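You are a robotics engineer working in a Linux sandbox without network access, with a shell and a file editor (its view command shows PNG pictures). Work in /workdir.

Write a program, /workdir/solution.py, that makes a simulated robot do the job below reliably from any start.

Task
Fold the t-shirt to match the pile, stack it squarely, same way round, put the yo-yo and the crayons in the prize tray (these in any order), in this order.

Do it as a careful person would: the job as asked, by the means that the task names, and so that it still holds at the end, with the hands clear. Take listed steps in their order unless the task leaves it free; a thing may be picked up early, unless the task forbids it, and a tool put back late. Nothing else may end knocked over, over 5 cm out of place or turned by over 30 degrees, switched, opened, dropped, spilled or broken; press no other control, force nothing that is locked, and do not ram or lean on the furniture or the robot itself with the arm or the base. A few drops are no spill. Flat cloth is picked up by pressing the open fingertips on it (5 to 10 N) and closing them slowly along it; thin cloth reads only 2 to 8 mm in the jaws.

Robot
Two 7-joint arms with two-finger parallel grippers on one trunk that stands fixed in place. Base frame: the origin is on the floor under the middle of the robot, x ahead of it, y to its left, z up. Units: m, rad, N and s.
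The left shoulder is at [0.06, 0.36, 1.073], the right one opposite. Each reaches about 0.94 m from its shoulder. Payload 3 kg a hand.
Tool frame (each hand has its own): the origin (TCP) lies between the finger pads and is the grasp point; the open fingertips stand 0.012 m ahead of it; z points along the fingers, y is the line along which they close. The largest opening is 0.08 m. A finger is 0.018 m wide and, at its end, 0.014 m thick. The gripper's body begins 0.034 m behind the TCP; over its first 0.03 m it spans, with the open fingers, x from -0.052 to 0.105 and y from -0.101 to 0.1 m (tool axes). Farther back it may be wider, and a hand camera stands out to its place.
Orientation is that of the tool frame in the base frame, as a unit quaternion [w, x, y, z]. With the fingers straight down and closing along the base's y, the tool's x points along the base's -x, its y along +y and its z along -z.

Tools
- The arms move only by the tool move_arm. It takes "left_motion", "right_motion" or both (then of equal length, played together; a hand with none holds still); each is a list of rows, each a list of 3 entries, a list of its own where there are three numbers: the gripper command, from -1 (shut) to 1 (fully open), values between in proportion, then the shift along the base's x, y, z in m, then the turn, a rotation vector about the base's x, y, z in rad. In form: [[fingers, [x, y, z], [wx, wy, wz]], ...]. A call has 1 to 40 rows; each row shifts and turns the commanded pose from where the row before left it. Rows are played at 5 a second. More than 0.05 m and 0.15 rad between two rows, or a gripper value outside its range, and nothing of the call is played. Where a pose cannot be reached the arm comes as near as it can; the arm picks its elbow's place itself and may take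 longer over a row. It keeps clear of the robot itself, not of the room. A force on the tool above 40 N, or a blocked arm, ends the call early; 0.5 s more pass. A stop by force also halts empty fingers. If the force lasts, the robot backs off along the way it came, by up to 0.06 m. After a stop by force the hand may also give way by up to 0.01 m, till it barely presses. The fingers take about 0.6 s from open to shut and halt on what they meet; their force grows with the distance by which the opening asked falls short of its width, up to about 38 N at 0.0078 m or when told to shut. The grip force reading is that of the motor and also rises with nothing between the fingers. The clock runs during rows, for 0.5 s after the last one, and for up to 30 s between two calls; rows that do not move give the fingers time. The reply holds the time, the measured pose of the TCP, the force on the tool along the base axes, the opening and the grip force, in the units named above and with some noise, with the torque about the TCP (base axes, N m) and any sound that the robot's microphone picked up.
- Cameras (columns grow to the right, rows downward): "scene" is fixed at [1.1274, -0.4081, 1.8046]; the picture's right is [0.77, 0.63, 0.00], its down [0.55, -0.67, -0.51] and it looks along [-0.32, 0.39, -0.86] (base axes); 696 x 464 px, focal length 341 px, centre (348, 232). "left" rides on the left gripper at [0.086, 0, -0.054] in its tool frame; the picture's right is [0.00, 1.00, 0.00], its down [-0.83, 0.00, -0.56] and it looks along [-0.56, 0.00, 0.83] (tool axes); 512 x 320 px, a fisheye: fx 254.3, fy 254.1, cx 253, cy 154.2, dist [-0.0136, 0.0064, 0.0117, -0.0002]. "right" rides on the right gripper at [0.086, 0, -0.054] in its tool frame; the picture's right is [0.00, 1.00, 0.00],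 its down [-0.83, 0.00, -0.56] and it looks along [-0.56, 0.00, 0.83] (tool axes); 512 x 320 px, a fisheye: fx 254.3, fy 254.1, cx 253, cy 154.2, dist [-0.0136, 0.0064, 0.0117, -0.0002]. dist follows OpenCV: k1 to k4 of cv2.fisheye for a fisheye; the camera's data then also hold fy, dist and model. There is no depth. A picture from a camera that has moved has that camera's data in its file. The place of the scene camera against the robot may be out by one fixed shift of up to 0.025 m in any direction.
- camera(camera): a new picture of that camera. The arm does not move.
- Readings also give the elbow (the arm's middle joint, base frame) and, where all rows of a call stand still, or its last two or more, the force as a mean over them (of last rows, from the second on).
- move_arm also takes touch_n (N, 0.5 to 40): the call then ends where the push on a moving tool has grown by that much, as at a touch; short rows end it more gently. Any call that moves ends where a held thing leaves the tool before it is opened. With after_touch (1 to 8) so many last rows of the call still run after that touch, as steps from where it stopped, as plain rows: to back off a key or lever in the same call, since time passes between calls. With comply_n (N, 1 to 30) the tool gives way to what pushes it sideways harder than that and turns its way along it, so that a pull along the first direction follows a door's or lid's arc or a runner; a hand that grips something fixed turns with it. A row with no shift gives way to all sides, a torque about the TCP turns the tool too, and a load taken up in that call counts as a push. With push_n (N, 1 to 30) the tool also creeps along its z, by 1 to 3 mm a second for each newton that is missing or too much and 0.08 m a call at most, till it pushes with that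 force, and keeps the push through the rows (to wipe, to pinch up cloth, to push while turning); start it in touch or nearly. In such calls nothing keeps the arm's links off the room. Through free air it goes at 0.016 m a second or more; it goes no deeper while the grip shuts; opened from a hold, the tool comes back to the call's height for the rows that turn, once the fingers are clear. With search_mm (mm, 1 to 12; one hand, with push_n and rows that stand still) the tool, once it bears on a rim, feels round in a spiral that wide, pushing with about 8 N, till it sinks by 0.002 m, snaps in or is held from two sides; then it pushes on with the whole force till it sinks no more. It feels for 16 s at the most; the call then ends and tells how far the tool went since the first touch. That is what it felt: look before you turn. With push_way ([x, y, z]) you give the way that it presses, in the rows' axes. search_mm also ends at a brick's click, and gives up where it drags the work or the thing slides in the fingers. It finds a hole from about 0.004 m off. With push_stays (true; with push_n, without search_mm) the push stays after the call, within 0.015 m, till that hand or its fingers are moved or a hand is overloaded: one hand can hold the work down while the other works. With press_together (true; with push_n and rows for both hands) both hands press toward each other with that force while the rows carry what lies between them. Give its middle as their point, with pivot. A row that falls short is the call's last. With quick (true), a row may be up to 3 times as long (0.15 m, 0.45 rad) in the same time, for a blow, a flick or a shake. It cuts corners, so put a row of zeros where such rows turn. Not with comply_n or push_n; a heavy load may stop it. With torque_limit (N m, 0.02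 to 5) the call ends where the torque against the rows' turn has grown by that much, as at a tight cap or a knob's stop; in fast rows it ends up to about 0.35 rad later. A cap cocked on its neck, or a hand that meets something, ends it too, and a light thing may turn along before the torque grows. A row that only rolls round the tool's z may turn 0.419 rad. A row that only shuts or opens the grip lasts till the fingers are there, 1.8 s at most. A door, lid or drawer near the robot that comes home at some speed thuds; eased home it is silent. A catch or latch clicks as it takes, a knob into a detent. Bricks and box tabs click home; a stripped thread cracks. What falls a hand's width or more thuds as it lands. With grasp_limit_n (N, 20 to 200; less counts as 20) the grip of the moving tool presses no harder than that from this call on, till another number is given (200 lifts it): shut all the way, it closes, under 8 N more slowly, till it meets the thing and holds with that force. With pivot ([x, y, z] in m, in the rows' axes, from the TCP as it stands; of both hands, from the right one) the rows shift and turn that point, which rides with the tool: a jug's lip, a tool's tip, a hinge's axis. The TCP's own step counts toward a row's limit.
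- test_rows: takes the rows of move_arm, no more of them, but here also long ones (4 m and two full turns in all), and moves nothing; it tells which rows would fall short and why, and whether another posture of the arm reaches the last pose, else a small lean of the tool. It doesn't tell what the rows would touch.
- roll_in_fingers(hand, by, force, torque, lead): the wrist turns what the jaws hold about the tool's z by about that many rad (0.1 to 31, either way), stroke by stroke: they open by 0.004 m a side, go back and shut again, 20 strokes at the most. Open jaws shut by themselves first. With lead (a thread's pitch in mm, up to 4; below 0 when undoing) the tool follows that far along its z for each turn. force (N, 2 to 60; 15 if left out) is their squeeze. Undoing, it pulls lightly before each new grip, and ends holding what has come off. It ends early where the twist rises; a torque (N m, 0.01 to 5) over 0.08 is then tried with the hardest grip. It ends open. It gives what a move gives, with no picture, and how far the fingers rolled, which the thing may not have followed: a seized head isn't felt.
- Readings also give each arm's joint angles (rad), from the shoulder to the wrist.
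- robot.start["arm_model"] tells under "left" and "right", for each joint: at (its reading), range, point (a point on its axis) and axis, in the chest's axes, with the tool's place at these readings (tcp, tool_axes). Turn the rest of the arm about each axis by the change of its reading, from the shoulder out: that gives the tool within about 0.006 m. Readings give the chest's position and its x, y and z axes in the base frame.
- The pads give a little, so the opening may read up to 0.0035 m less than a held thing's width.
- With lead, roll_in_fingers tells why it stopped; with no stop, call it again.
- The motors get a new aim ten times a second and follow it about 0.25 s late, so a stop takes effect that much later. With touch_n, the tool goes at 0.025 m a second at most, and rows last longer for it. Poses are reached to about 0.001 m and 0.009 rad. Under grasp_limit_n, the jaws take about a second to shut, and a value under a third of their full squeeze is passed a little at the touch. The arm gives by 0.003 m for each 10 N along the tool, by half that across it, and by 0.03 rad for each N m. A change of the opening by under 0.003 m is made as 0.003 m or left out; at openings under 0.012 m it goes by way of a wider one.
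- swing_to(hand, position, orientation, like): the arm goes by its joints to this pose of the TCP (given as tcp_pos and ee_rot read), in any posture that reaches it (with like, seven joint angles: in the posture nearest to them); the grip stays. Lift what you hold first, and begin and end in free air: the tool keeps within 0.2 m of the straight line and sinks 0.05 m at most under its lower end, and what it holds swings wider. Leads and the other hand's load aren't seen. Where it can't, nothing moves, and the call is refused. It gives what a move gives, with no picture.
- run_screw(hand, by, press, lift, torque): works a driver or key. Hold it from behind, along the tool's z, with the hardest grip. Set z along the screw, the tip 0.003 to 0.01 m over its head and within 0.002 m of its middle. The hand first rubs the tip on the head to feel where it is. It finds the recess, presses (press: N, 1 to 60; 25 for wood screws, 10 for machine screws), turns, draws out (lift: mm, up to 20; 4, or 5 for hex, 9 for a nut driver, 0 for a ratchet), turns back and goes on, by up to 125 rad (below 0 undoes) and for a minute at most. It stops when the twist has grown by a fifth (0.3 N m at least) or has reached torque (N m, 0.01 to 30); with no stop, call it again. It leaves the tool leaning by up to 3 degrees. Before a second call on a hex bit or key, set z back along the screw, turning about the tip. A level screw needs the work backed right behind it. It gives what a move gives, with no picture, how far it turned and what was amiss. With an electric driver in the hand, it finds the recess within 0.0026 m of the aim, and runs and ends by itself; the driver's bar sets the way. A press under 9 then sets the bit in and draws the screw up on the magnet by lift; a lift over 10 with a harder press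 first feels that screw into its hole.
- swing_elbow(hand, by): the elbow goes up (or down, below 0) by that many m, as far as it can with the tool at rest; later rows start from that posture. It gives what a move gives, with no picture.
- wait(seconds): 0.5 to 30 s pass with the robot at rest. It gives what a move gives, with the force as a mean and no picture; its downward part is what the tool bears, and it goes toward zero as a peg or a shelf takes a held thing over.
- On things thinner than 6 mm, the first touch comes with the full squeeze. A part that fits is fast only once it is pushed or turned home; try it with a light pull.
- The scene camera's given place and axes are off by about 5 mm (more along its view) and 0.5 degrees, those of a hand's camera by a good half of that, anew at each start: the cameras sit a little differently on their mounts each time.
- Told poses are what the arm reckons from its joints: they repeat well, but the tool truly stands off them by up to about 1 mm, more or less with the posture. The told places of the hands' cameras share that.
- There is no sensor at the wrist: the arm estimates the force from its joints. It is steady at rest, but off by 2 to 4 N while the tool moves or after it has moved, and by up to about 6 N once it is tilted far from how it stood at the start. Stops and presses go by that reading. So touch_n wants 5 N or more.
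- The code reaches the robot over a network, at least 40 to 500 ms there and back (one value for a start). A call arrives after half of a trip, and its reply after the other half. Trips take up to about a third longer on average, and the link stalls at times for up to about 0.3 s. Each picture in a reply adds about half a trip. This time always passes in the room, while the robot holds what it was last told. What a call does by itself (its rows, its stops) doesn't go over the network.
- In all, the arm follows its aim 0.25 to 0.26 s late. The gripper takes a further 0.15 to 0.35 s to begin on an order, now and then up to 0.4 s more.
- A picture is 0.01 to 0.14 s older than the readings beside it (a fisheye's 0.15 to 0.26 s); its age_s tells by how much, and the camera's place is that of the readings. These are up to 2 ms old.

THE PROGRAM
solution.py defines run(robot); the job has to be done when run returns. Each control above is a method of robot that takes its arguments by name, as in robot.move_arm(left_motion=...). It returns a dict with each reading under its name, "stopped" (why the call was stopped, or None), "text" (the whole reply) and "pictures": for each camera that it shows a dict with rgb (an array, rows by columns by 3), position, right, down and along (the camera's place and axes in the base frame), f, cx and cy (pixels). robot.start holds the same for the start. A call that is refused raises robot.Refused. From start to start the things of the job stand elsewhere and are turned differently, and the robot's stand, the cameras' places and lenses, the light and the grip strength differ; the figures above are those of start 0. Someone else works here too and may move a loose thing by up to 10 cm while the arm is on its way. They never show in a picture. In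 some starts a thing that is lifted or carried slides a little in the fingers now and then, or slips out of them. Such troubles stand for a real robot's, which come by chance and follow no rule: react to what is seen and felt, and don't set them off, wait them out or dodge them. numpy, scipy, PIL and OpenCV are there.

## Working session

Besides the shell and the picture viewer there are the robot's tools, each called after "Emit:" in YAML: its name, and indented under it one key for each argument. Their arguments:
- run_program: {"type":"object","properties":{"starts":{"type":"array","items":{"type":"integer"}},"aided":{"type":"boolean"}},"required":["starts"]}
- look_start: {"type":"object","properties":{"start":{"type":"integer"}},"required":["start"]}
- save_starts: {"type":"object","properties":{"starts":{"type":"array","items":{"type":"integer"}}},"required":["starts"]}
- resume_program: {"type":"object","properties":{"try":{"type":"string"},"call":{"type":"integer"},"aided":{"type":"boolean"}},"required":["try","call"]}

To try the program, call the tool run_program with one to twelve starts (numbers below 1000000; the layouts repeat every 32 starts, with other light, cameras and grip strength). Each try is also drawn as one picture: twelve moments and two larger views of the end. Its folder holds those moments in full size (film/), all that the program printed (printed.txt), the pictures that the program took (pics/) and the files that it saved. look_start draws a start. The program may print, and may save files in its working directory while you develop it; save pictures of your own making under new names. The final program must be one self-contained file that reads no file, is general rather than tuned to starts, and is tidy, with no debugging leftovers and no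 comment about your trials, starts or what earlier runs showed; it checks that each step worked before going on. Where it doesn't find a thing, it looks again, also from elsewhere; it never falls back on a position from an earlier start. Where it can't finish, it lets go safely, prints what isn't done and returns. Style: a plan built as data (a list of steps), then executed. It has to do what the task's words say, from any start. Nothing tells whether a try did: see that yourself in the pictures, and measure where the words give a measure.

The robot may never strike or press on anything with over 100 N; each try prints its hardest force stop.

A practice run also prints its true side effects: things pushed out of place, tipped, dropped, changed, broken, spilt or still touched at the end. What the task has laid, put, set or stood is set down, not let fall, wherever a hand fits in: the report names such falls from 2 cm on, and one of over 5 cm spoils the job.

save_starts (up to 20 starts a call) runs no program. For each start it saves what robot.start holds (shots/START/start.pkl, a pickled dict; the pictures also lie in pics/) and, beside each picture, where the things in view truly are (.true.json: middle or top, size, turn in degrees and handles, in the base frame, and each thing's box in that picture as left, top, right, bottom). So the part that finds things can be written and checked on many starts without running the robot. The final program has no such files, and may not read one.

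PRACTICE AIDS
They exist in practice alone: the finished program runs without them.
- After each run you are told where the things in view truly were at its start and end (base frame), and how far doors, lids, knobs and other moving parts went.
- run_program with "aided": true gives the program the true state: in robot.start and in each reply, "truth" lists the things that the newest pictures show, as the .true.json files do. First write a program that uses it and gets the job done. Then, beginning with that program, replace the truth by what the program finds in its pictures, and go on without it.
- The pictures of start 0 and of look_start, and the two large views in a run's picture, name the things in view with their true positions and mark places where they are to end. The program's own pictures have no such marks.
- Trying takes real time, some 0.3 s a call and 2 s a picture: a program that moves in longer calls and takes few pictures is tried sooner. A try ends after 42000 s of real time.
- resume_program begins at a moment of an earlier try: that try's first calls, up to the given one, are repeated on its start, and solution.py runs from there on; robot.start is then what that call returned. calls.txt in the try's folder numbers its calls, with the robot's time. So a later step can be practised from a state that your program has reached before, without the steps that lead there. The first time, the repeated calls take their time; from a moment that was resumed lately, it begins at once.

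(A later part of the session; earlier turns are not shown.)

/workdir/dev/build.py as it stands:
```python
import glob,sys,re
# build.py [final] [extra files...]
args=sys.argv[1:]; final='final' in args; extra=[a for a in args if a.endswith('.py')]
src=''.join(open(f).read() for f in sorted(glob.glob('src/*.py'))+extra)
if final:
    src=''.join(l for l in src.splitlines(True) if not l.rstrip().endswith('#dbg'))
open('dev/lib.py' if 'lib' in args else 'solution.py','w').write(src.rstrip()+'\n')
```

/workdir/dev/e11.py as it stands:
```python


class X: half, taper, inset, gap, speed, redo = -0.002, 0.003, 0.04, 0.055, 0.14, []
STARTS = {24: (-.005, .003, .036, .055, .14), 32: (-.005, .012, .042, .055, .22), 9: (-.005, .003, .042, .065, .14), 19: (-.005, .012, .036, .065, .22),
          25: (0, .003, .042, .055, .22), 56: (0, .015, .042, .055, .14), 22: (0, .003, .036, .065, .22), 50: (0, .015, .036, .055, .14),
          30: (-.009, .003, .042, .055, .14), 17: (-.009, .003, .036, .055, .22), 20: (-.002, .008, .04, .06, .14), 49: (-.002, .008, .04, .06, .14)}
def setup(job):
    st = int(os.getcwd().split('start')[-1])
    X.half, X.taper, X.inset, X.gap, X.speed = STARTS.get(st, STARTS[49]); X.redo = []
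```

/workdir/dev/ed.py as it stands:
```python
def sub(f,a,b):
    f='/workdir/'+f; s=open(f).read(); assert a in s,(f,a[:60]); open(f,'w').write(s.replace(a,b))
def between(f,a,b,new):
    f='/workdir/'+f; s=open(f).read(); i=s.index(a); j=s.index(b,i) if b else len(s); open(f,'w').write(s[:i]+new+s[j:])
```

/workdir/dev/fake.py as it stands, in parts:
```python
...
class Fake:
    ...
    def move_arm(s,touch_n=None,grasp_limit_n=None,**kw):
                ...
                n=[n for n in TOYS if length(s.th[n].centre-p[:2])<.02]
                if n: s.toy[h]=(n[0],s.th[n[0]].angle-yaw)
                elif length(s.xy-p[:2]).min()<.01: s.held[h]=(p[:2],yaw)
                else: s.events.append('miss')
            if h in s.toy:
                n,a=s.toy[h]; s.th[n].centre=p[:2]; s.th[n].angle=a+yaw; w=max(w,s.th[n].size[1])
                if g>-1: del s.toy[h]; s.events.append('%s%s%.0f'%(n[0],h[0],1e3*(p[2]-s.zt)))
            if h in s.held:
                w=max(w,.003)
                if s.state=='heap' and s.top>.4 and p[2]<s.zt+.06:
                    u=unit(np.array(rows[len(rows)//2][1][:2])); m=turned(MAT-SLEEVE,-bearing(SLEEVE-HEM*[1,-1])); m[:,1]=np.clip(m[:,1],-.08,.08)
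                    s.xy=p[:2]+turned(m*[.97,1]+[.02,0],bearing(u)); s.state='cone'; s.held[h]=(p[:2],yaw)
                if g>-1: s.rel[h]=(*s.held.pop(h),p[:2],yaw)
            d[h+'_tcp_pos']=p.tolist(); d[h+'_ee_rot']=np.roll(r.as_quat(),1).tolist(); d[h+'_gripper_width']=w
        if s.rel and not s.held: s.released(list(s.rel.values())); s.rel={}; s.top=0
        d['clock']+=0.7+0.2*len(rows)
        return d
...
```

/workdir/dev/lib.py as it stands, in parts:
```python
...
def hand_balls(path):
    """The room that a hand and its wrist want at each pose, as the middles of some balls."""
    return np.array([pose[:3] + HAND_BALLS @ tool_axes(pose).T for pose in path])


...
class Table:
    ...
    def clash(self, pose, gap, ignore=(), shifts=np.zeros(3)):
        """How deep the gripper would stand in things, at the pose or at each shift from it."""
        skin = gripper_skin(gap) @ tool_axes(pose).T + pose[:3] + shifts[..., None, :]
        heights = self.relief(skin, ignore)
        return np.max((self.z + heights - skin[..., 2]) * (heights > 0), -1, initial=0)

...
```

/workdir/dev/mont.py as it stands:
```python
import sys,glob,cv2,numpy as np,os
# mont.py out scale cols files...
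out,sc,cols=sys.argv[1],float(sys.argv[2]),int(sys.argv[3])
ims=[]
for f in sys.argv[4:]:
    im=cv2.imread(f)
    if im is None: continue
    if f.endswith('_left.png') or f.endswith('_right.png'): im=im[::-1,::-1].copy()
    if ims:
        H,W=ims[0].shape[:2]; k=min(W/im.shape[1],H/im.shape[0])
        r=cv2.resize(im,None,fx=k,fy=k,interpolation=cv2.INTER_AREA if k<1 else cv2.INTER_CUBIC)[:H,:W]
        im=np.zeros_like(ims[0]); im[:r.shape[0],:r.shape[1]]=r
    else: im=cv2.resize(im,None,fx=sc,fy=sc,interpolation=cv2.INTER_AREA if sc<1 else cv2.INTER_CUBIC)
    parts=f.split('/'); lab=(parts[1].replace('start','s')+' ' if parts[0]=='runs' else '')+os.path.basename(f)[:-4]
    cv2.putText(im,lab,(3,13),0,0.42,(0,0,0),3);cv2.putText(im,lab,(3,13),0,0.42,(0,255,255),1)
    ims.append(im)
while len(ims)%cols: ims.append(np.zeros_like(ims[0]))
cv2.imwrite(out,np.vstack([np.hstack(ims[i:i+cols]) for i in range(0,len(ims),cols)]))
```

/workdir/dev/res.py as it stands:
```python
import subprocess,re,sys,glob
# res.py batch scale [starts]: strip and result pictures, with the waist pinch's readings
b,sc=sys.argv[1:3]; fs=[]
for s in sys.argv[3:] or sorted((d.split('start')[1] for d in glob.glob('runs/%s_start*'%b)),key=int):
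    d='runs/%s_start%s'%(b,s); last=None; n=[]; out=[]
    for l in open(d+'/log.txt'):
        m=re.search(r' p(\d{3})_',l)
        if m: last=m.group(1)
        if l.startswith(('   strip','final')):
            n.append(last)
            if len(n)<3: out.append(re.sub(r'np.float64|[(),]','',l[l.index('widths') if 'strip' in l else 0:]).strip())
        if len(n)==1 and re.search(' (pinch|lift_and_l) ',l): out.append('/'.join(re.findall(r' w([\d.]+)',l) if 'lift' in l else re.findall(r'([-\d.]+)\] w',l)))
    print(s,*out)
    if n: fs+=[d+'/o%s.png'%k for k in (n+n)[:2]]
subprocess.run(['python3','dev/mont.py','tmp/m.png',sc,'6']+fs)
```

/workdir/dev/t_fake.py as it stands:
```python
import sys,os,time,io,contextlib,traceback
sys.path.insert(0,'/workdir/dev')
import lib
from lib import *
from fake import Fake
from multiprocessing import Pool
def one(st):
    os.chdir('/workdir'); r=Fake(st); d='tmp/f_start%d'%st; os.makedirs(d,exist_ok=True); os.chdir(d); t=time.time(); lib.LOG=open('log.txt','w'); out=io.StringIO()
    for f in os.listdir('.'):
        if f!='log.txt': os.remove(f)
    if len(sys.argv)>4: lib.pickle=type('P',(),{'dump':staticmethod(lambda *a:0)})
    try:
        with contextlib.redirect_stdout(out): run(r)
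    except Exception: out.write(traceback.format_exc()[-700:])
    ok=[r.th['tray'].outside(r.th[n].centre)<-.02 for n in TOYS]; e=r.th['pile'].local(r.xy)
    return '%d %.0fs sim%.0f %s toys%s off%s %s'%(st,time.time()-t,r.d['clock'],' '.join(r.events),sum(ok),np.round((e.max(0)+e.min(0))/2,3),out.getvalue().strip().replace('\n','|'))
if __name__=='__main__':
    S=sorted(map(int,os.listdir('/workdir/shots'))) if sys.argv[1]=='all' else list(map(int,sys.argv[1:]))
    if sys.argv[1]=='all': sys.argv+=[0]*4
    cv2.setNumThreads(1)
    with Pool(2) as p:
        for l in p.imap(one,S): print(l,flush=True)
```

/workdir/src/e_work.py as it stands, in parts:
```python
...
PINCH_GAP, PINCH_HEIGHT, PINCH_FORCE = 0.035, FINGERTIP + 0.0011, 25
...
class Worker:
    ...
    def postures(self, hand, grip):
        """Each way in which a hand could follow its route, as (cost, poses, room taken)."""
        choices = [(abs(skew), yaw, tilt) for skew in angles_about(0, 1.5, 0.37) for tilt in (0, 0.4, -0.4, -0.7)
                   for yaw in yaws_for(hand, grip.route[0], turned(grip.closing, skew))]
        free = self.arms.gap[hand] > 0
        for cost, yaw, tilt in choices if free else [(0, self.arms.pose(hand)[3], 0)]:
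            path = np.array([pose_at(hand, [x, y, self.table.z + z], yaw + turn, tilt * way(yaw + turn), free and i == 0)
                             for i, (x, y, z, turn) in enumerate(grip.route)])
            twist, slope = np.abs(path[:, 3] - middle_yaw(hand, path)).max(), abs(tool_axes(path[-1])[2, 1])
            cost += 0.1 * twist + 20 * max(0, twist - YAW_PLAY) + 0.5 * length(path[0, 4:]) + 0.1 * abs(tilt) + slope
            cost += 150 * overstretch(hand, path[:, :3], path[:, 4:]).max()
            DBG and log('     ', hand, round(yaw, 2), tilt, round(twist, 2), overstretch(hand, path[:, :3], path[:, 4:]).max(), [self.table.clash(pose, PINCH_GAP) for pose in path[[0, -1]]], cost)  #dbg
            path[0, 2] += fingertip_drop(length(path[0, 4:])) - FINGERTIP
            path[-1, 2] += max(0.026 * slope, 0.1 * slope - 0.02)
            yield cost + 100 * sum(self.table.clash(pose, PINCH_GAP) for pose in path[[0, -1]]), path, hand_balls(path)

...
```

```bash
cd /workdir; python3 - <<'E'
import sys; sys.path.insert(0,'dev')
from ed import *
sub('src/e_work.py',"""            yield cost + 100 * sum(self.table.clash(pose, PINCH_GAP) for pose in path[[0, -1]]), path, hand_balls(path)""",
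"""            cost += 100 * (free * self.table.clash(path[0], PINCH_GAP) + self.table.clash(path[-1], PINCH_GAP))
            yield cost, path, hand_balls(path)""")
sub('dev/fake.py',"w=max(w,.003)","w=max(w,.006 if s.state=='strip' else .003)")
E
python3 dev/build.py lib dev/e11.py; time OMP_NUM_THREADS=1 python3 dev/t_fake.py 24 32 9 19 25 56 22 50 30 17 20 49
```

```text
24 23s sim383 yl17 diag flat side strip turned cl17 cr21 yl17 yr21 toys2 off[0.007 0.004] All done.
32 22s sim339 yl17 diag flat side strip turned cl17 cr21 yl17 yr21 toys2 off[0.007 0.006] All done.
9 22s sim338 yl17 diag flat side strip turned cl17 cr21 yl17 yr21 toys2 off[0.007 0.005] All done.
19 27s sim408 cl17 yl17 diag flat side strip turned cl17 cr21 yl17 yr21 toys2 off[0.007 0.004] All done.
25 23s sim370 cl17 yr17 diag flat side strip turned cl17 cr21 yr21 toys2 off[0.008 0.004] All done.
56 23s sim379 yl17 diag flat side strip turned cl17 cr21 yl17 yr21 toys2 off[0.007 0.004] All done.
22 27s sim398 cl17 yl17 diag flat side strip turned cl17 cr21 yl17 yr21 toys2 off[0.007 0.004] All done.
50 20s sim359 yr17 diag flat side strip turned cl17 cr21 yr21 toys2 off[0.008 0.004] All done.
30 22s sim383 yl17 diag flat side strip turned cl17 cr21 yl17 yr21 toys2 off[0.007 0.004] All done.
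17 24s sim395 cl17 yl17 diag flat side strip turned cl17 cr21 yl17 yr21 toys2 off[0.007 0.004] All done.
20 24s sim375 cl17 yr17 diag flat side strip turned cl17 cr21 yr21 toys2 off[0.008 0.005] All done.
49 22s sim358 cl17 yr17 diag!crayons flat side strip turned cr21 yr21 toys2 off[0.007 0.004] All done.
real	2m20.706s
user	4m24.650s
sys	0m2.337s
```

```bash
cd /workdir; python3 dev/build.py dev/e11.py; mkdir -p old/src_024; cp src/*.py old/src_024/; (OMP_NUM_THREADS=1 nohup python3 dev/t_fake.py all > tmp/all_024.txt 2>&1 &) ; echo started
```

```text
started
```

Emit:
run_program:
  starts: [24,32,9,19,25,56,22,50,30,17,20,49]
  aided: true

```text
start 24: the program ran to its end; ended at 771 s after 275 calls; force stops 0; side effects: none; picture: runs/024_start24/film.png
truly, at the start (base frame, m): orange t-shirt middle [0.435, 0.237, 0.763], its own corners (two of the hem, then the upper outer ends) [[0.461, 0.183, 0.742], [0.413, 0.207, 0.738], [0.468, 0.248, 0.738], [0.289, 0.229, 0.744]], the middle of its top edge [0.395, 0.276, 0.738], 20% lying open; yo-yo middle [0.634, 0.146, 0.753], turned -92.0 degrees; tray top [0.759, -0.458, 0.741], turned -100.0 degrees; crayons middle [0.572, 0.358, 0.747], turned -52.0 degrees; pizza box leaflet middle [0.83, 0.209, 0.869], turned -87.0 degrees; folded orange t-shirt middle [0.478, -0.444, 0.768], turned -90.0 degrees; prize tray middle [0.759, -0.458, 0.752], turned -100.0 degrees; folded orange t-shirt middle [0.476, -0.455, 0.747], turned -93.0 degrees
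truly, at the end (base frame, m): orange t-shirt middle [0.441, -0.462, 0.796], its own corners (two of the hem, then the upper outer ends) [[0.52, -0.439, 0.783], [0.553, -0.529, 0.789], [0.495, -0.444, 0.783], [0.495, -0.481, 0.814]], the middle of its top edge [0.571, -0.471, 0.78], 26% lying open; yo-yo middle [0.766, -0.411, 0.757], turned -71.0 degrees; tray top [0.759, -0.458, 0.741], turned -100.0 degrees; crayons middle [0.75, -0.49, 0.751], turned -6.0 degrees
Trouble: the left hand holds no cloth
Trouble: the shirt does not lie flat
All done.

start 32: the program ran to its end; ended at 473 s after 191 calls; force stops 0; side effects: none; picture: runs/024_start32/film.png
truly, at the start (base frame, m): orange t-shirt middle [0.416, 0.249, 0.764], its own corners (two of the hem, then the upper outer ends) [[0.433, 0.191, 0.743], [0.389, 0.223, 0.739], [0.45, 0.255, 0.739], [0.271, 0.264, 0.745]], the middle of its top edge [0.383, 0.293, 0.739], 21% lying open; yo-yo middle [0.646, 0.221, 0.754], turned -23.0 degrees; tray top [0.664, -0.328, 0.742], turned -122.0 degrees; crayons middle [0.645, 0.378, 0.748], turned 99.0 degrees
truly, at the end (base frame, m): orange t-shirt middle [0.405, -0.397, 0.791], its own corners (two of the hem, then the upper outer ends) [[0.519, -0.362, 0.784], [0.508, -0.439, 0.784], [0.477, -0.384, 0.784], [0.45, -0.453, 0.796]], the middle of its top edge [0.517, -0.442, 0.782], 27% lying open; yo-yo middle [0.681, -0.296, 0.758], turned -80.0 degrees; tray top [0.664, -0.328, 0.742], turned -122.0 degrees; crayons middle [0.643, -0.354, 0.752], turned 151.0 degrees
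All done.

start 9: the program ran to its end; ended at 588 s after 232 calls; force stops 0; side effects: none; picture: runs/024_start9/film.png
truly, at the start (base frame, m): orange t-shirt middle [0.452, 0.266, 0.773], its own corners (two of the hem, then the upper outer ends) [[0.458, 0.207, 0.752], [0.421, 0.245, 0.748], [0.487, 0.266, 0.748], [0.312, 0.307, 0.754]], the middle of its top edge [0.427, 0.315, 0.748], 20% lying open; yo-yo middle [0.601, 0.178, 0.763], turned 102.0 degrees; tray top [0.707, -0.4, 0.751], turned -67.0 degrees; crayons middle [0.683, 0.329, 0.757], turned 21.0 degrees; pizza box leaflet middle [0.847, 0.248, 0.879], turned -93.0 degrees
truly, at the end (base frame, m): orange t-shirt middle [0.407, -0.354, 0.8], its own corners (two of the hem, then the upper outer ends) [[0.5, -0.253, 0.793], [0.492, -0.418, 0.803], [0.49, -0.45, 0.748], [0.445, -0.325, 0.793]], the middle of its top edge [0.535, -0.328, 0.79], 30% lying open; yo-yo middle [0.691, -0.369, 0.767], turned 112.0 degrees; tray top [0.707, -0.4, 0.751], turned -67.0 degrees; crayons middle [0.721, -0.43, 0.761], turned 24.0 degrees
Trouble: the cloth is out of reach
Trouble: the cloth is out of reach
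All done.

start 19: the program ran to its end; ended at 440 s after 172 calls; force stops 0; side effects: none; picture: runs/024_start19/film.png
truly, at the start (base frame, m): orange t-shirt middle [0.467, 0.15, 0.769], its own corners (two of the hem, then the upper outer ends) [[0.486, 0.094, 0.748], [0.441, 0.123, 0.744], [0.501, 0.158, 0.743], [0.321, 0.16, 0.749]], the middle of its top edge [0.431, 0.193, 0.744], 20% lying open; yo-yo middle [0.658, 0.101, 0.758], turned -107.0 degrees; tray top [0.76, -0.482, 0.746], turned -118.0 degrees; crayons middle [0.692, 0.218, 0.752], turned -69.0 degrees; pizza box leaflet middle [0.854, 0.172, 0.875], turned -88.0 degrees
truly, at the end (base frame, m): orange t-shirt middle [0.456, -0.517, 0.795], its own corners (two of the hem, then the upper outer ends) [[0.539, -0.422, 0.793], [0.574, -0.527, 0.79], [0.504, -0.506, 0.788], [0.524, -0.51, 0.796]], the middle of its top edge [0.568, -0.478, 0.786], 30% lying open; yo-yo middle [0.779, -0.445, 0.762], turned -65.0 degrees; tray top [0.76, -0.482, 0.746], turned -118.0 degrees; crayons middle [0.746, -0.51, 0.756], turned -24.0 degrees
All done.

start 25: the program ran to its end; ended at 484 s after 175 calls; force stops 0; side effects: none; picture: runs/024_start25/film.png
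truly, at the start (base frame, m): orange t-shirt middle [0.476, 0.149, 0.774], its own corners (two of the hem, then the upper outer ends) [[0.5, 0.095, 0.753], [0.453, 0.12, 0.75], [0.509, 0.16, 0.749], [0.33, 0.144, 0.755]], the middle of its top edge [0.436, 0.188, 0.75], 20% lying open; yo-yo middle [0.717, 0.103, 0.764], turned -106.0 degrees; tray top [0.806, -0.494, 0.752], turned -89.0 degrees; crayons middle [0.694, 0.315, 0.758], turned -134.0 degrees; folded orange t-shirt middle [0.518, -0.459, 0.779], turned -96.0 degrees; folded orange t-shirt middle [0.515, -0.474, 0.758], turned -99.0 degrees
truly, at the end (base frame, m): orange t-shirt middle [0.489, -0.465, 0.799], its own corners (two of the hem, then the upper outer ends) [[0.63, -0.384, 0.798], [0.577, -0.553, 0.794], [0.544, -0.496, 0.795], [0.54, -0.477, 0.799]], the middle of its top edge [0.61, -0.481, 0.793], 32% lying open; yo-yo middle [0.813, -0.463, 0.768], turned -39.0 degrees; tray top [0.806, -0.494, 0.752], turned -89.0 degrees; crayons middle [0.811, -0.53, 0.762], turned -180.0 degrees
All done.

start 56: the program ran to its end; ended at 444 s after 179 calls; force stops 0; side effects: none; picture: runs/024_start56/film.png
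truly, at the start (base frame, m): orange t-shirt middle [0.435, 0.237, 0.77], its own corners (two of the hem, then the upper outer ends) [[0.461, 0.183, 0.749], [0.413, 0.207, 0.745], [0.468, 0.248, 0.745], [0.289, 0.229, 0.751]], the middle of its top edge [0.395, 0.276, 0.745], 20% lying open; yo-yo middle [0.634, 0.146, 0.76], turned -92.0 degrees; tray top [0.759, -0.458, 0.748], turned -100.0 degrees; crayons middle [0.572, 0.358, 0.754], turned -52.0 degrees; pizza box leaflet middle [0.83, 0.209, 0.876], turned -87.0 degrees; folded orange t-shirt middle [0.478, -0.444, 0.775], turned -90.0 degrees; prize tray middle [0.759, -0.458, 0.759], turned -100.0 degrees; folded orange t-shirt middle [0.476, -0.455, 0.754], turned -93.0 degrees
truly, at the end (base frame, m): orange t-shirt middle [0.449, -0.449, 0.797], its own corners (two of the hem, then the upper outer ends) [[0.557, -0.423, 0.798], [0.531, -0.498, 0.802], [0.512, -0.495, 0.803], [0.503, -0.482, 0.809]], the middle of its top edge [0.567, -0.452, 0.787], 29% lying open; yo-yo middle [0.768, -0.417, 0.764], turned -139.0 degrees; tray top [0.759, -0.458, 0.748], turned -100.0 degrees; crayons middle [0.751, -0.49, 0.758], turned -14.0 degrees
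All done.

start 22: the program ran to its end; ended at 473 s after 178 calls; force stops 0; side effects: none; picture: runs/024_start22/film.png
truly, at the start (base frame, m): orange t-shirt middle [0.499, 0.168, 0.776], its own corners (two of the hem, then the upper outer ends) [[0.539, 0.123, 0.755], [0.486, 0.133, 0.751], [0.527, 0.188, 0.751], [0.361, 0.119, 0.757]], the middle of its top edge [0.45, 0.193, 0.751], 20% lying open; yo-yo middle [0.655, 0.089, 0.766], turned -77.0 degrees; tray top [0.711, -0.558, 0.754], turned -82.0 degrees; crayons middle [0.728, 0.307, 0.76], turned 108.0 degrees; folded orange t-shirt middle [0.465, -0.487, 0.781], turned -89.0 degrees; folded orange t-shirt middle [0.463, -0.494, 0.76], turned -92.0 degrees; pizza box leaflet middle [0.895, 0.161, 0.882], turned -91.0 degrees
truly, at the end (base frame, m): orange t-shirt middle [0.446, -0.477, 0.803], its own corners (two of the hem, then the upper outer ends) [[0.564, -0.421, 0.797], [0.55, -0.522, 0.804], [0.479, -0.468, 0.796], [0.515, -0.495, 0.803]], the middle of its top edge [0.565, -0.484, 0.793], 28% lying open; yo-yo middle [0.715, -0.596, 0.77], turned -70.0 degrees; tray top [0.711, -0.558, 0.754], turned -82.0 degrees; crayons middle [0.708, -0.523, 0.764], turned -169.0 degrees
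Trouble: the pile does not slide
All done.

start 50: the program ran to its end; ended at 465 s after 181 calls; force stops 0; side effects: none; picture: runs/024_start50/film.png
truly, at the start (base frame, m): orange t-shirt middle [0.437, 0.207, 0.771], its own corners (two of the hem, then the upper outer ends) [[0.466, 0.155, 0.75], [0.417, 0.176, 0.746], [0.47, 0.221, 0.745], [0.292, 0.19, 0.751]], the middle of its top edge [0.395, 0.243, 0.746], 20% lying open; yo-yo middle [0.66, 0.192, 0.76], turned 141.0 degrees; tray top [0.837, -0.47, 0.748], turned -88.0 degrees; crayons middle [0.57, 0.355, 0.754], turned -98.0 degrees; pizza box leaflet middle [0.827, 0.197, 0.877], turned -84.0 degrees
truly, at the end (base frame, m): orange t-shirt middle [0.478, -0.555, 0.798], its own corners (two of the hem, then the upper outer ends) [[0.597, -0.47, 0.804], [0.587, -0.573, 0.794], [0.535, -0.566, 0.79], [0.529, -0.574, 0.809]], the middle of its top edge [0.596, -0.553, 0.79], 29% lying open; yo-yo middle [0.841, -0.501, 0.764], turned 122.0 degrees; tray top [0.837, -0.47, 0.748], turned -88.0 degrees; crayons middle [0.84, -0.439, 0.758], turned -178.0 degrees
Trouble: the left hand holds no cloth
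All done.

start 30: the program ran to its end; ended at 409 s after 162 calls; force stops 0; side effects: none; picture: runs/024_start30/film.png
truly, at the start (base frame, m): orange t-shirt middle [0.459, 0.268, 0.759], its own corners (two of the hem, then the upper outer ends) [[0.477, 0.211, 0.738], [0.433, 0.242, 0.734], [0.493, 0.275, 0.734], [0.313, 0.28, 0.74]], the middle of its top edge [0.424, 0.312, 0.734], 21% lying open; yo-yo middle [0.606, 0.137, 0.749], turned 4.0 degrees; tray top [0.678, -0.474, 0.737], turned -112.0 degrees; crayons middle [0.625, 0.374, 0.743], turned -97.0 degrees; pizza box leaflet middle [0.836, 0.195, 0.865], turned -93.0 degrees; folded orange t-shirt middle [0.395, -0.459, 0.764], turned -97.0 degrees; prize tray middle [0.678, -0.474, 0.748], turned -112.0 degrees
truly, at the end (base frame, m): orange t-shirt middle [0.4, -0.47, 0.785], its own corners (two of the hem, then the upper outer ends) [[0.52, -0.419, 0.778], [0.514, -0.558, 0.775], [0.447, -0.465, 0.779], [0.456, -0.491, 0.789]], the middle of its top edge [0.515, -0.495, 0.777], 29% lying open; yo-yo middle [0.662, -0.521, 0.753], turned 27.0 degrees; tray top [0.679, -0.474, 0.737], turned -112.0 degrees; crayons middle [0.692, -0.445, 0.747], turned -111.0 degrees
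All done.

start 17: the program ran to its end; ended at 416 s after 170 calls; force stops 0; side effects: none; picture: runs/024_start17/film.png
truly, at the start (base frame, m): orange t-shirt middle [0.52, 0.259, 0.758], its own corners (two of the hem, then the upper outer ends) [[0.534, 0.201, 0.737], [0.492, 0.234, 0.733], [0.554, 0.263, 0.733], [0.375, 0.28, 0.739]], the middle of its top edge [0.488, 0.304, 0.733], 20% lying open; yo-yo middle [0.714, 0.144, 0.748], turned -6.0 degrees; tray top [0.724, -0.433, 0.736], turned -93.0 degrees; crayons middle [0.725, 0.237, 0.742], turned 76.0 degrees
truly, at the end (base frame, m): orange t-shirt middle [0.43, -0.486, 0.786], its own corners (two of the hem, then the upper outer ends) [[0.543, -0.461, 0.781], [0.541, -0.535, 0.779], [0.493, -0.464, 0.781], [0.46, -0.543, 0.787]], the middle of its top edge [0.546, -0.507, 0.778], 26% lying open; yo-yo middle [0.729, -0.4, 0.752], turned 19.0 degrees; tray top [0.724, -0.434, 0.736], turned -93.0 degrees; crayons middle [0.724, -0.464, 0.746], turned -4.0 degrees
All done.

start 20: the program ran to its end; ended at 483 s after 176 calls; force stops 0; side effects: none; picture: runs/024_start20/film.png
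truly, at the start (base frame, m): orange t-shirt middle [0.414, 0.112, 0.775], its own corners (two of the hem, then the upper outer ends) [[0.428, 0.054, 0.755], [0.386, 0.088, 0.751], [0.449, 0.117, 0.75], [0.27, 0.134, 0.756]], the middle of its top edge [0.383, 0.158, 0.751], 21% lying open; yo-yo middle [0.592, 0.068, 0.765], turned 97.0 degrees; tray top [0.77, -0.476, 0.753], turned -80.0 degrees; crayons middle [0.654, 0.237, 0.759], turned -56.0 degrees; pizza box leaflet middle [0.817, 0.116, 0.882], turned -90.0 degrees
truly, at the end (base frame, m): orange t-shirt middle [0.398, -0.544, 0.804], its own corners (two of the hem, then the upper outer ends) [[0.51, -0.518, 0.801], [0.502, -0.577, 0.802], [0.45, -0.53, 0.795], [0.427, -0.601, 0.809]], the middle of its top edge [0.515, -0.565, 0.795], 25% lying open; yo-yo middle [0.765, -0.448, 0.769], turned 8.0 degrees; tray top [0.77, -0.476, 0.753], turned -80.0 degrees; crayons middle [0.774, -0.508, 0.763], turned 10.0 degrees
Trouble: a move ended early (stopped in row 26 (left hand): the held thing left the tool; the commanded pose is now the measured one)
All done.

start 49: the program ran to its end; ended at 518 s after 175 calls; force stops 0; side effects: none; picture: runs/024_start49/film.png
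truly, at the start (base frame, m): orange t-shirt middle [0.559, 0.106, 0.764], its own corners (two of the hem, then the upper outer ends) [[0.573, 0.048, 0.743], [0.531, 0.081, 0.739], [0.593, 0.11, 0.738], [0.414, 0.126, 0.744]], the middle of its top edge [0.527, 0.151, 0.739], 20% lying open; yo-yo middle [0.753, -0.009, 0.753], turned -6.0 degrees; tray top [0.763, -0.587, 0.741], turned -93.0 degrees; crayons middle [0.764, 0.084, 0.747], turned 76.0 degrees; pizza box leaflet middle [0.932, 0.024, 0.87], turned -94.0 degrees; folded orange t-shirt middle [0.492, -0.642, 0.768], turned -95.0 degrees; prize tray middle [0.763, -0.587, 0.752], turned -93.0 degrees
truly, at the end (base frame, m): orange t-shirt middle [0.463, -0.635, 0.792], its own corners (two of the hem, then the upper outer ends) [[0.578, -0.574, 0.788], [0.521, -0.606, 0.793], [0.53, -0.667, 0.803], [0.534, -0.639, 0.796]], the middle of its top edge [0.581, -0.655, 0.78], 30% lying open; yo-yo middle [0.769, -0.557, 0.757], turned 7.0 degrees; tray top [0.763, -0.587, 0.741], turned -93.0 degrees; crayons middle [0.763, -0.621, 0.751], turned -7.0 degrees
All done.
```

```bash
cd /workdir; python3 dev/res.py 024 1.0; cat tmp/all_024.txt | grep -v "toys2.*All done" | cut -c1-230; grep -c "All done" tmp/all_024.txt; grep '!' tmp/all_024.txt | cut -c1-90
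```

```text
9 widths [0.186 0.191 0.199 0.218 0.22] print [0.262 0.012] 0.087 0.111 9.0/5.3 5.8/4.7 7.0/4.8 7.0/4.8 final [0.232 0.209] [-0.132 -0.129] [0.112 0.105] size [0.244 0.235] out/edge/mid/turn [ 0.011  0.024  0.013 -0.039] widths [0.208 0.231 0.226]
17 widths [0.17 0.17 0.173 0.172 0.178] print [ 0.263 -0.012] 0.083 0.091 6.7/11.0 9.0/9.0 6.6/5.6 6.6/5.6 final [0.231 0.208] [-0.12  -0.112] [0.12  0.096] size [0.243 0.207] out/edge/mid/turn [ 0.011  0.008  0.005 -0.039] widths [0.178 0.192 0.207]
19 widths [0.189 0.198 0.201 0.207 0.215] print [0.258 0.003] 0.092 0.108 9.0/10.3 7.8/9.4 5.5/5.8 5.5/5.8 final [0.23  0.206] [-0.124 -0.115] [0.112 0.119] size [0.238 0.235] out/edge/mid/turn [0.007 0.016 0.006 0.023] widths [0.206 0.225 0.234]
20 widths [0.17 0.175 0.173 0.172 0.186] print [ 0.258 -0.009] 0.08 0.091 10.2/10.5 8.1/10.3 6.6/5.8 6.6/6.0 final [0.224 0.204] [-0.121 -0.11 ] [0.115 0.094] size [0.238 0.204] out/edge/mid/turn [ 0.007  0.009  0.01  -0.042] widths [0.173 0.193 0.204]
22 widths [0.195 0.196 0.193 0.193 0.2] print [ 0.259 -0.004] 0.094 0.099 10.4/9.9 9.2/8.3 5.6/6.0 5.7/6.1 final [0.228 0.206] [-0.124 -0.095] [0.12  0.122] size [0.246 0.216] out/edge/mid/turn [0.008 0.019 0.003 0.078] widths [0.19  0.203 0.215]
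24 widths [0.164 0.171 0.172 0.184 0.197] print [ 0.259 -0.008] 0.08 0.096 3.3/12.7 3.3/10.8 1.1 3.8 5.5 2.7 4.0/7.0 4.0/7.0 final [0.233 0.21 ] [-0.134 -0.126] [0.11  0.097] size [0.249 0.223] out/edge/mid/turn [ 0.008  0.021  0.013 -0.064] widths [0.187 0.209 0.223]
25 widths [0.214 0.214 0.21 0.213 0.219] print [ 0.261 -0.002] 0.099 0.111 5.4/6.7 5.7/8.4 8.5 6.2 5.4/6.1 5.8/6.1 final [0.232 0.21 ] [-0.125 -0.137] [0.118 0.114] size [0.243 0.25 ] out/edge/mid/turn [ 0.007  0.032  0.004 -0.027] widths [0.214 0.237 0.25 ]
30 widths [0.194 0.193 0.196 0.198 0.209] print [ 0.259 -0.004] 0.093 0.102 8.8/7.3 9.4/7.7 5.9/5.8 6.0/5.8 final [0.232 0.209] [-0.126 -0.127] [0.113 0.108] size [0.241 0.234] out/edge/mid/turn [ 0.012  0.023  0.019 -0.04 ] widths [0.194 0.216 0.232]
32 widths [0.161 0.161 0.167 0.169 0.168] print [ 0.259 -0.014] 0.077 0.088 11.5/12.0 12.8/9.7 10.6/11.6 12.2/10.8 5.3/5.3 5.6/5.3 final [0.226 0.205] [-0.13  -0.115] [0.115 0.095] size [0.242 0.209] out/edge/mid/turn [ 0.009  0.016  0.011 -0.033] widths [0.169 0.195 0.207]
49 widths [0.163 0.177 0.191 0.207 0.222] print [ 0.26  -0.004] 0.079 0.11 9.0/8.8 5.4/7.3 5.4/5.6 5.4/5.6 final [0.231 0.207] [-0.128 -0.113] [0.119 0.117] size [0.248 0.229] out/edge/mid/turn [0.004 0.014 0.008 0.069] widths [0.201 0.222 0.228]
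50 widths [0.177 0.18 0.188 0.202 0.216] print [ 0.263 -0.007] 0.085 0.106 9.0/7.4 10.1/8.4 5.5/5.5 5.5/5.5 final [0.232 0.208] [-0.122 -0.111] [0.122 0.119] size [0.243 0.23 ] out/edge/mid/turn [0.009 0.015 0.007 0.012] widths [0.198 0.217 0.228]
56 widths [0.175 0.186 0.198 0.212 0.231] print [0.264 0.006] 0.086 0.112 8.5/9.2 9.5/8.7 10.8 9.9 5.7/5.7 5.7/5.7 final [0.231 0.207] [-0.129 -0.117] [0.115 0.105] size [0.243 0.223] out/edge/mid/turn [ 0.006  0.014  0.009 -0.013] widths [0.204 0.214 0.222]
0 16s sim348 diag flat side strip turned toys0 off[0.008 0.004] Trouble: the crayons is out of reach|Trouble: the crayons is out of reach|Trouble: the crayons is out of reach|Trouble: the crayons is out of reach|Trouble: the crayo
2 21s sim226 cr17 yr17 diag flat side strip toys0 off[0.139 0.661] Trouble: there is no room for the pile where both hands reach|Trouble: there is no room for the pile where both hands reach|Trouble: there is no room for the pile 
4 21s sim200 yl17 diag flat side strip toys0 off[0.092 0.378] Trouble: there is no room for the pile where both hands reach|Trouble: there is no room for the pile where both hands reach|Trouble: there is no room for the pile where
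5 16s sim41  toys0 off[0.126 0.662] Trouble: not found: pile|Trouble: not found: pile|Traceback (most recent call last):|  File "/workdir/dev/t_fake.py", line 13, in one|    with contextlib.redirect_stdout(out): run(r)|           
6 43s sim381 yl17 diag flat side strip turned yl17 yr21 toys1 off[0.007 0.004] Trouble: the crayons is out of reach|Trouble: the crayons is out of reach|Trouble: the crayons is out of reach|Trouble: the crayons is out of reach|Tro
7 64s sim376 yl17 diag flat side strip turned!yo-yo one!leaf one!yo-yo+leaf one!yo-yo+edge one!yo-yo+crayons+leaf toys0 off[0.318 0.622] Trouble: the sides are not folded evenly|Trouble: the cloth is out of reach|Trouble: the clot
16 21s sim228 cr17 yr17 diag flat!leaf side!leaf strip toys0 off[0.03  0.643] Trouble: there is no room for the pile where both hands reach|Trouble: there is no room for the pile where both hands reach|Trouble: there is no room fo
21 20s sim351 yr17 diag flat side strip turned yr21 toys1 off[0.007 0.004] Trouble: the crayons is out of reach|Trouble: the crayons is out of reach|Trouble: the crayons is out of reach|Trouble: the crayons is out of reach|Trouble
31 18s sim221 cl17 yr17 diag flat side strip toys0 off[-0.098  0.616] Trouble: there is no room for the pile where both hands reach|Trouble: the pile has lost its shape|Trouble: there is no room for the pile where both hands reach
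33 16s sim174 cl17 yl17 diag flat toys0 off[0.114 0.408] Trouble: the cloth is out of reach|Trouble: the cloth is out of reach|Trouble: the cloth is out of reach|Trouble: the cloth is out of reach|Not done: fold its sides under; s
34 15s sim233 yr17 one diag flat side strip toys0 off[0.109 0.71 ] Trouble: the cloth is out of reach|Trouble: there is no room for the pile where both hands reach|Trouble: there is no room for the pile where both hands reach|Trou
40 18s sim221 cr17 yr17 diag flat side strip toys0 off[0.065 0.638] Trouble: there is no room for the pile where both hands reach|Trouble: there is no room for the pile where both hands reach|Trouble: there is no room for the pile
45 4s sim82  toys0 off[-0.007  0.664] Trouble: the pile is not as it should be|Trouble: the pile is not as it should be|Trouble: the pile is not as it should be|Traceback (most recent call last):|  File "/workdir/dev/t_fake.py", l
46 26s sim386 yl17 diag flat!edge side!edge strip turned one!leaf one!yo-yo+edge one!leaf one!yo-yo+edge toys0 off[0.23  0.821] Trouble: the sides are not folded evenly|Trouble: the cloth is out of reach|Trouble: the cloth is out 
48 22s sim225 cr17 yr17 diag flat!leaf side!leaf strip toys0 off[0.1   0.658] Trouble: there is no room for the pile where both hands reach|Trouble: there is no room for the pile where both hands reach|Trouble: there is no room fo
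55 21s sim251 yl17 diag flat flat flat one!edge toys0 off[-0.447 -0.079] Trouble: the cloth is out of reach|Trouble: the shirt is not in sight|Trouble: the shirt is not in sight|Trouble: the shirt is not in sight|Not done: lay the
59 22s sim248 cl17 yr17 one diag flat side strip toys0 off[0.061 0.505] Trouble: the cloth is out of reach|Trouble: there is no room for the pile where both hands reach|Trouble: there is no room for the pile where both hands reach
60 18s sim203 yl17 diag flat side strip toys0 off[0.01  0.394] Trouble: there is no room for the pile where both hands reach|Trouble: there is no room for the pile where both hands reach|Trouble: there is no room for the pile wher
66 12s sim203 yr17 diag flat side strip toys0 off[0.086 0.675] Trouble: there is no room for the pile where both hands reach|Trouble: there is no room for the pile where both hands reach|Trouble: there is no room for the pile wher
69 26s sim275 cl17 yl17 diag!leaf+edge flat!leaf flat!leaf flat!leaf flat!leaf toys0 off[0.195 0.696] Trouble: the cloth is out of reach|Trouble: the cloth is out of reach|Trouble: the cloth is out of reach|Trouble: the cloth is o
71 25s sim374 yl17 diag flat side strip turned!yo-yo one!yo-yo+edge one!yo-yo+edge one!yo-yo+edge one!yo-yo+leaf toys0 off[0.291 0.596] Trouble: the sides are not folded evenly|Trouble: the cloth is out of reach|Trouble: the cloth
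72 18s sim223 cr17 yr17 diag flat side strip toys0 off[-0.102  0.56 ] Trouble: there is no room for the pile where both hands reach|Trouble: there is no room for the pile where both hands reach|Trouble: there is no room for the pi
73 21s sim227 cr17 yr17 diag flat side strip toys0 off[0.149 0.585] Trouble: there is no room for the pile where both hands reach|Trouble: there is no room for the pile where both hands reach|Trouble: there is no room for the pile
91 22s sim248 cl17 yr17 one diag flat side strip toys0 off[0.023 0.538] Trouble: the cloth is out of reach|Trouble: there is no room for the pile where both hands reach|Trouble: there is no room for the pile where both hands reach
92 17s sim199 yl17 diag flat side strip toys0 off[0.045 0.42 ] Trouble: there is no room for the pile where both hands reach|Trouble: there is no room for the pile where both hands reach|Trouble: there is no room for the pile wher
96 17s sim351 diag flat side strip turned toys0 off[0.008 0.004] Trouble: the crayons is out of reach|Trouble: the crayons is out of reach|Trouble: the crayons is out of reach|Trouble: the crayons is out of reach|Trouble: the cray
97 11s sim173 one!pile+edge one one one!yo-yo+crayons+leaf toys0 off[0.208 0.487] Trouble: the cloth is out of reach|Trouble: the cloth is out of reach|Trouble: the cloth is out of reach|Trouble: the cloth is out of reach|Not done
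98 13s sim202 yr17 diag flat side strip toys0 off[0.107 0.614] Trouble: there is no room for the pile where both hands reach|Trouble: there is no room for the pile where both hands reach|Trouble: there is no room for the pile wher
100 16s sim201 yl17 diag flat side strip toys0 off[0.138 0.366] Trouble: there is no room for the pile where both hands reach|Trouble: there is no room for the pile where both hands reach|Trouble: there is no room for the pile whe
101 18s sim104 cl17 yl17 toys0 off[-0.024  0.658] Trouble: the cloth is out of reach|Trouble: the cloth is out of reach|Trouble: the cloth is out of reach|Trouble: the cloth is out of reach|Not done: lay the shirt flat; fold its s
103 24s sim377 yl17 diag flat side strip turned!yo-yo one!yo-yo+crayons+leaf one!leaf one!yo-yo+edge one!leaf toys0 off[0.314 0.615] Trouble: the sides are not folded evenly|Trouble: the cloth is out of reach|Trouble: the cloth is
106 26s sim381 cl17 yl17 diag flat side strip turned cl17 cr21 yl17 yr21 toys2 off[0.007 0.005] Trouble: the pile is out of reach|Trouble: the pile is out of reach|Trouble: the pile is out of reach|Not done: slide the pile back
107 25s sim373 cl17 yr17 diag flat!crayons side!crayons strip turned cr21 yr21 toys1 off[0.008 0.004] All done.
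165 11s sim49  toys0 off[0.05  0.703] Trouble: not found: pile|Trouble: not found: pile|Traceback (most recent call last):|  File "/workdir/dev/t_fake.py", line 13, in one|    with contextlib.redirect_stdout(out): run(r)|         
79
1 32s sim455 cr17 yr17 one one!edge diag!edge one!pile+edge flat side strip turned cr21 yr
7 64s sim376 yl17 diag flat side strip turned!yo-yo one!leaf one!yo-yo+leaf one!yo-yo+edge
16 21s sim228 cr17 yr17 diag flat!leaf side!leaf strip toys0 off[0.03  0.643] Trouble: the
46 26s sim386 yl17 diag flat!edge side!edge strip turned one!leaf one!yo-yo+edge one!leaf 
48 22s sim225 cr17 yr17 diag flat!leaf side!leaf strip toys0 off[0.1   0.658] Trouble: the
49 24s sim358 cl17 yr17 diag!crayons flat side strip turned cr21 yr21 toys2 off[0.007 0.00
55 21s sim251 yl17 diag flat flat flat one!edge toys0 off[-0.447 -0.079] Trouble: the clot
65 33s sim454 cr17 yr17 one one!edge diag!edge one!pile+edge flat side strip turned cr21 y
69 26s sim275 cl17 yl17 diag!leaf+edge flat!leaf flat!leaf flat!leaf flat!leaf toys0 off[0
71 25s sim374 yl17 diag flat side strip turned!yo-yo one!yo-yo+edge one!yo-yo+edge one!yo-
75 24s sim368 cl17 yr17 diag!yo-yo+crayons flat!crayons side!crayons strip!crayons turned 
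97 11s sim173 one!pile+edge one one one!yo-yo+crayons+leaf toys0 off[0.208 0.487] Trouble:
103 24s sim377 yl17 diag flat side strip turned!yo-yo one!yo-yo+crayons+leaf one!leaf one!
107 25s sim373 cl17 yr17 diag flat!crayons side!crayons strip turned cr21 yr21 toys1 off[0
```

View /workdir/tmp/m.png

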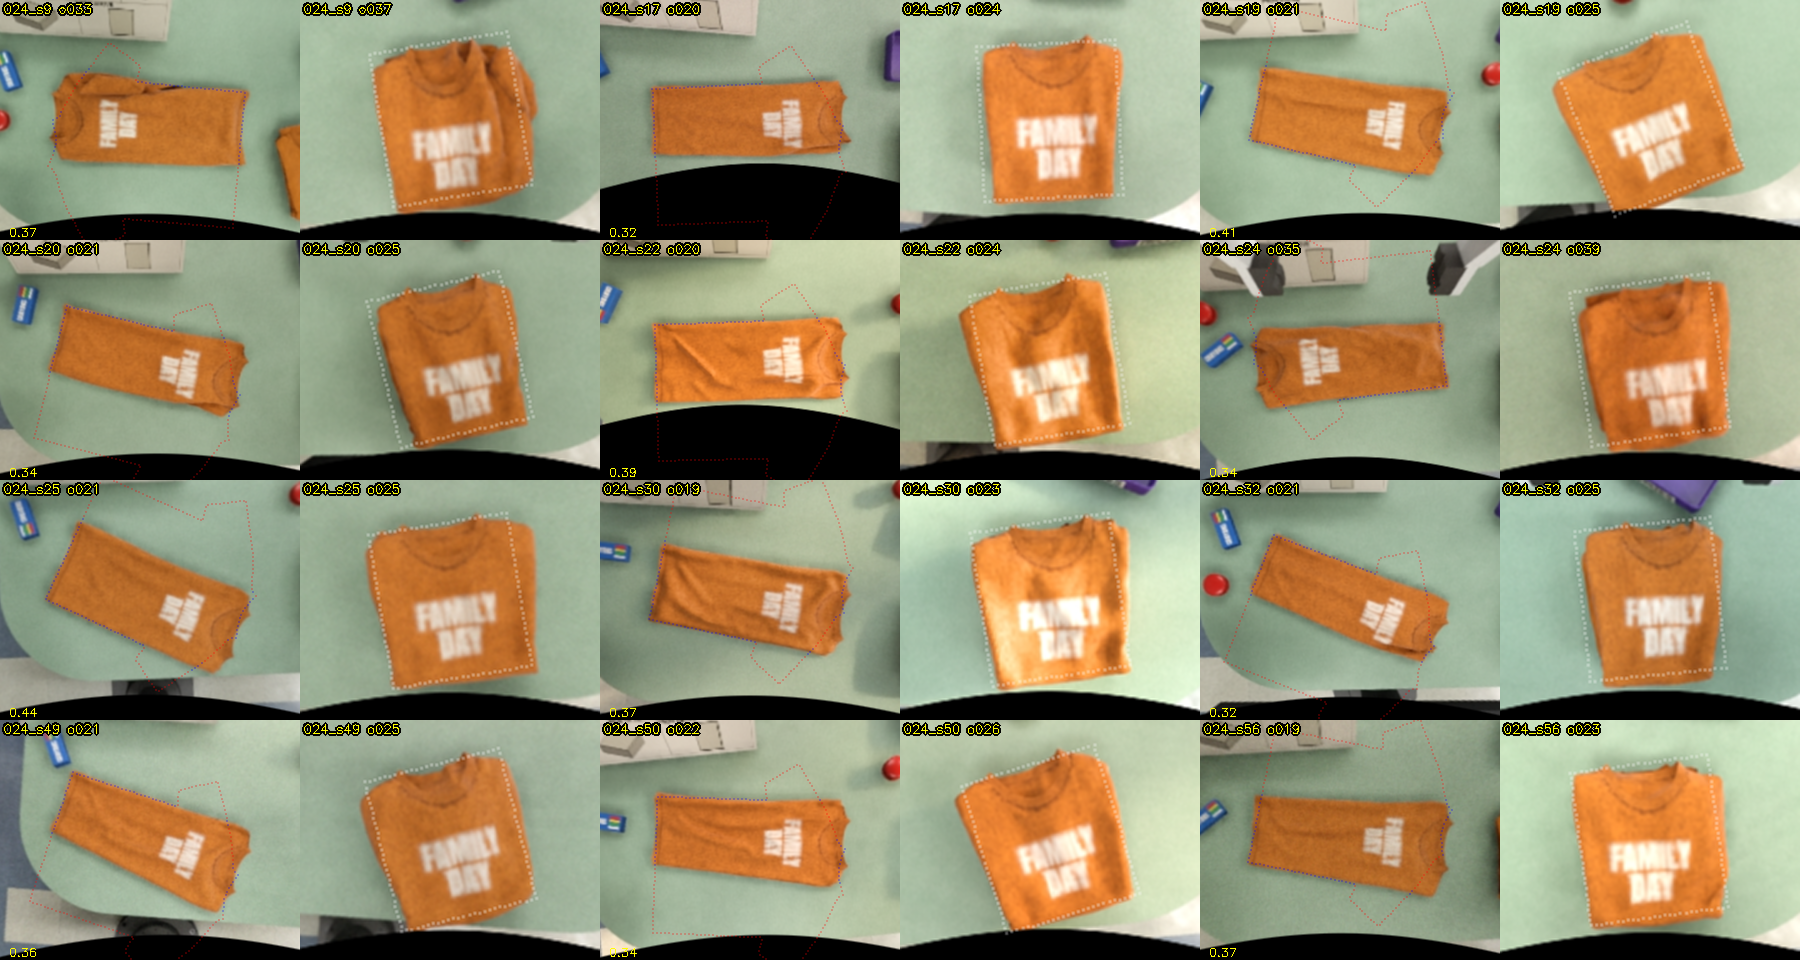

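```bash
cd /workdir; for s in 24 9; do echo == $s; grep -E "^(STEP|DO|trouble|draw_out|   flat\?|fold_under|   path cost)" runs/024_start$s/log.txt | sed 's/np.float64//g' | cut -c1-150 | sed -n '5,60p' | grep -v "path cost \[((0\.[0-9]*)"; done; cat dev/stages.py; grep "p025" runs/024_start19/log.txt | cut -c1-600
```

```text
== 24
STEP lay the shirt flat
   flat? False 0.08887522463232544 0.0 0.20930232558139536 [(0.5121951219512195), (0.0)]
draw_out right [0.303 0.219] 0.010821372309999135 [ 0.61  -0.285] 5.074807792151695
trouble the left hand holds no cloth
STEP lay the shirt flat
   flat? False 0.199106982588644 0.0 0.4418604651162791 [(1.0), (0.8536585365853658)]
draw_out right [0.404 0.194] 0.006603349997205001 [ 0.61  -0.285] 5.074807792151695
   flat? False 0.1337525579104124 0.0 0.8372093023255814 [(0.0), (1.0)]
draw_out right [ 0.651 -0.151] 0.006979634809045051 [ 0.61  -0.285] 5.074807792151695
   flat? False -0.03143298170396924 0.0 1.0 [(1.0), (0.43902439024390244)]
DO plan_flat
   flat? True 0.18234337802103692 0.06976744186046512 1.0 [(0.8780487804878049), (0.0)]
draw_out right [ 0.711 -0.146] 0.007480592309759628 [ 0.61  -0.285] 5.074807792151695
   flat? False -0.06088658559720139 0.0 0.6744186046511628 [(1.0), (0.0)]
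DO plan_flat
   flat? True 0.1872318387334547 0.0 1.0 [(1.0), (0.0)]
DO plan_flat
   flat? True 0.09987624159339523 0.27906976744186046 1.0 [(0.0), (1.0)]
DO plan_flat
trouble the shirt does not lie flat
STEP lay the shirt flat
   flat? True 0.17776805108773178 1.0 1.0 [(1.0), (0.0)]
STEP fold its sides under
fold_under -1 False 0.0032885748446541962 [-0.041 -0.099 -0.448 -0.099]
fold_under 1 True 0.018165152532343548 [-0.038  0.104 -0.449  0.084]
STEP slide the pile to where both hands reach it
   path cost [((1.23), 0.39, 0.58)]
   path cost [((1.23), 0.39, 0.58)]
STEP fold the shirt in half onto the pile
   path cost [((1.23), 0.39, 0.58)]
STEP see that it lies neatly
STEP slide the pile back
STEP put the crayons in the tray
STEP put the yo-yo in the tray
STEP take the hands away
== 9
STEP lay the shirt flat
   flat? False -0.01217603037123427 0.0 0.23255813953488372 [(0.43902439024390244), (0.0)]
draw_out right [0.325 0.291] 0.014223186018468332 [ 0.64 -0.27] 5.139665691541643
   path cost []
trouble the cloth is out of reach
STEP lay the shirt flat
   flat? False 0.0854726257270716 0.37209302325581395 0.0 [(0.7073170731707317), (0.0)]
draw_out right [ 0.624 -0.274] 0.00937569824573696 [ 0.64  -0.285] 5.139665691541643
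   path cost []
trouble the cloth is out of reach
STEP lay the shirt flat
   flat? False 0.05876512152484192 0.3488372093023256 0.0 [(0.5853658536585366), (0.0)]
draw_out right [0.419 0.168] 0.009794951280031815 [ 0.64  -0.285] 5.139665691541643
   flat? False -0.03236105978327597 0.0 1.0 [(1.0), (0.3902439024390244)]
DO plan_flat
   flat? True 0.20018283857960265 0.0 1.0 [(0.6585365853658537), (0.0)]
draw_out right [ 0.681 -0.146] 0.011413251453413872 [ 0.64 -0.27] 5.139665691541643
   flat? False -0.061742813289470067 0.0 1.0 [(1.0), (0.21951219512195122)]
DO plan_flat
   flat? True 0.1735161957825148 1.0 1.0 [(1.0), (0.0)]
STEP fold its sides under
fold_under -1 False 0.0016663537852544263 [-0.052 -0.098 -0.445 -0.092]
fold_under 1 True 0.008296738702922274 [-0.04   0.105 -0.454  0.092]
STEP slide the pile to where both hands reach it
   path cost [((1.08), 0.37, 0.55)]
   path cost [((1.08), 0.37, 0.55)]
STEP fold the shirt in half onto the pile
   path cost [((1.07), 0.37, 0.55)]
STEP see that it lies neatly
STEP slide the pile back
STEP put the crayons in the tray
STEP put the yo-yo in the tray
STEP take the hands away
import subprocess,re,sys
# stages.py batch scale starts... : pictures before each fold_under, the strip, the result
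b,sc=sys.argv[1:3]; fs=[]
for s in sys.argv[3:]:
    d='runs/%s_start%s'%(b,s); last=None; n=[]
    for l in open(d+'/log.txt'):
        m=re.search(r' p(\d{3})_',l)
        if m: last=m.group(1)
        if l.startswith(('fold_under','   strip','final')): n.append(last)
    fs+=[d+'/o%s.png'%k for k in (n+['005']*4)[:4]]
subprocess.run(['python3','dev/mont.py','tmp/m.png',sc,'4']+fs)
117 p025_right {'centre': [0.421, -0.428, 0.795], 'top_z': 0.815, 'own_corners': [[0.498, -0.327, 0.793], [0.539, -0.429, 0.79], [0.468, -0.413, 0.788], [0.488, -0.416, 0.796]], 'lies_open': 0.3, 'neck': [0.53, -0.381, 0.786]}
```

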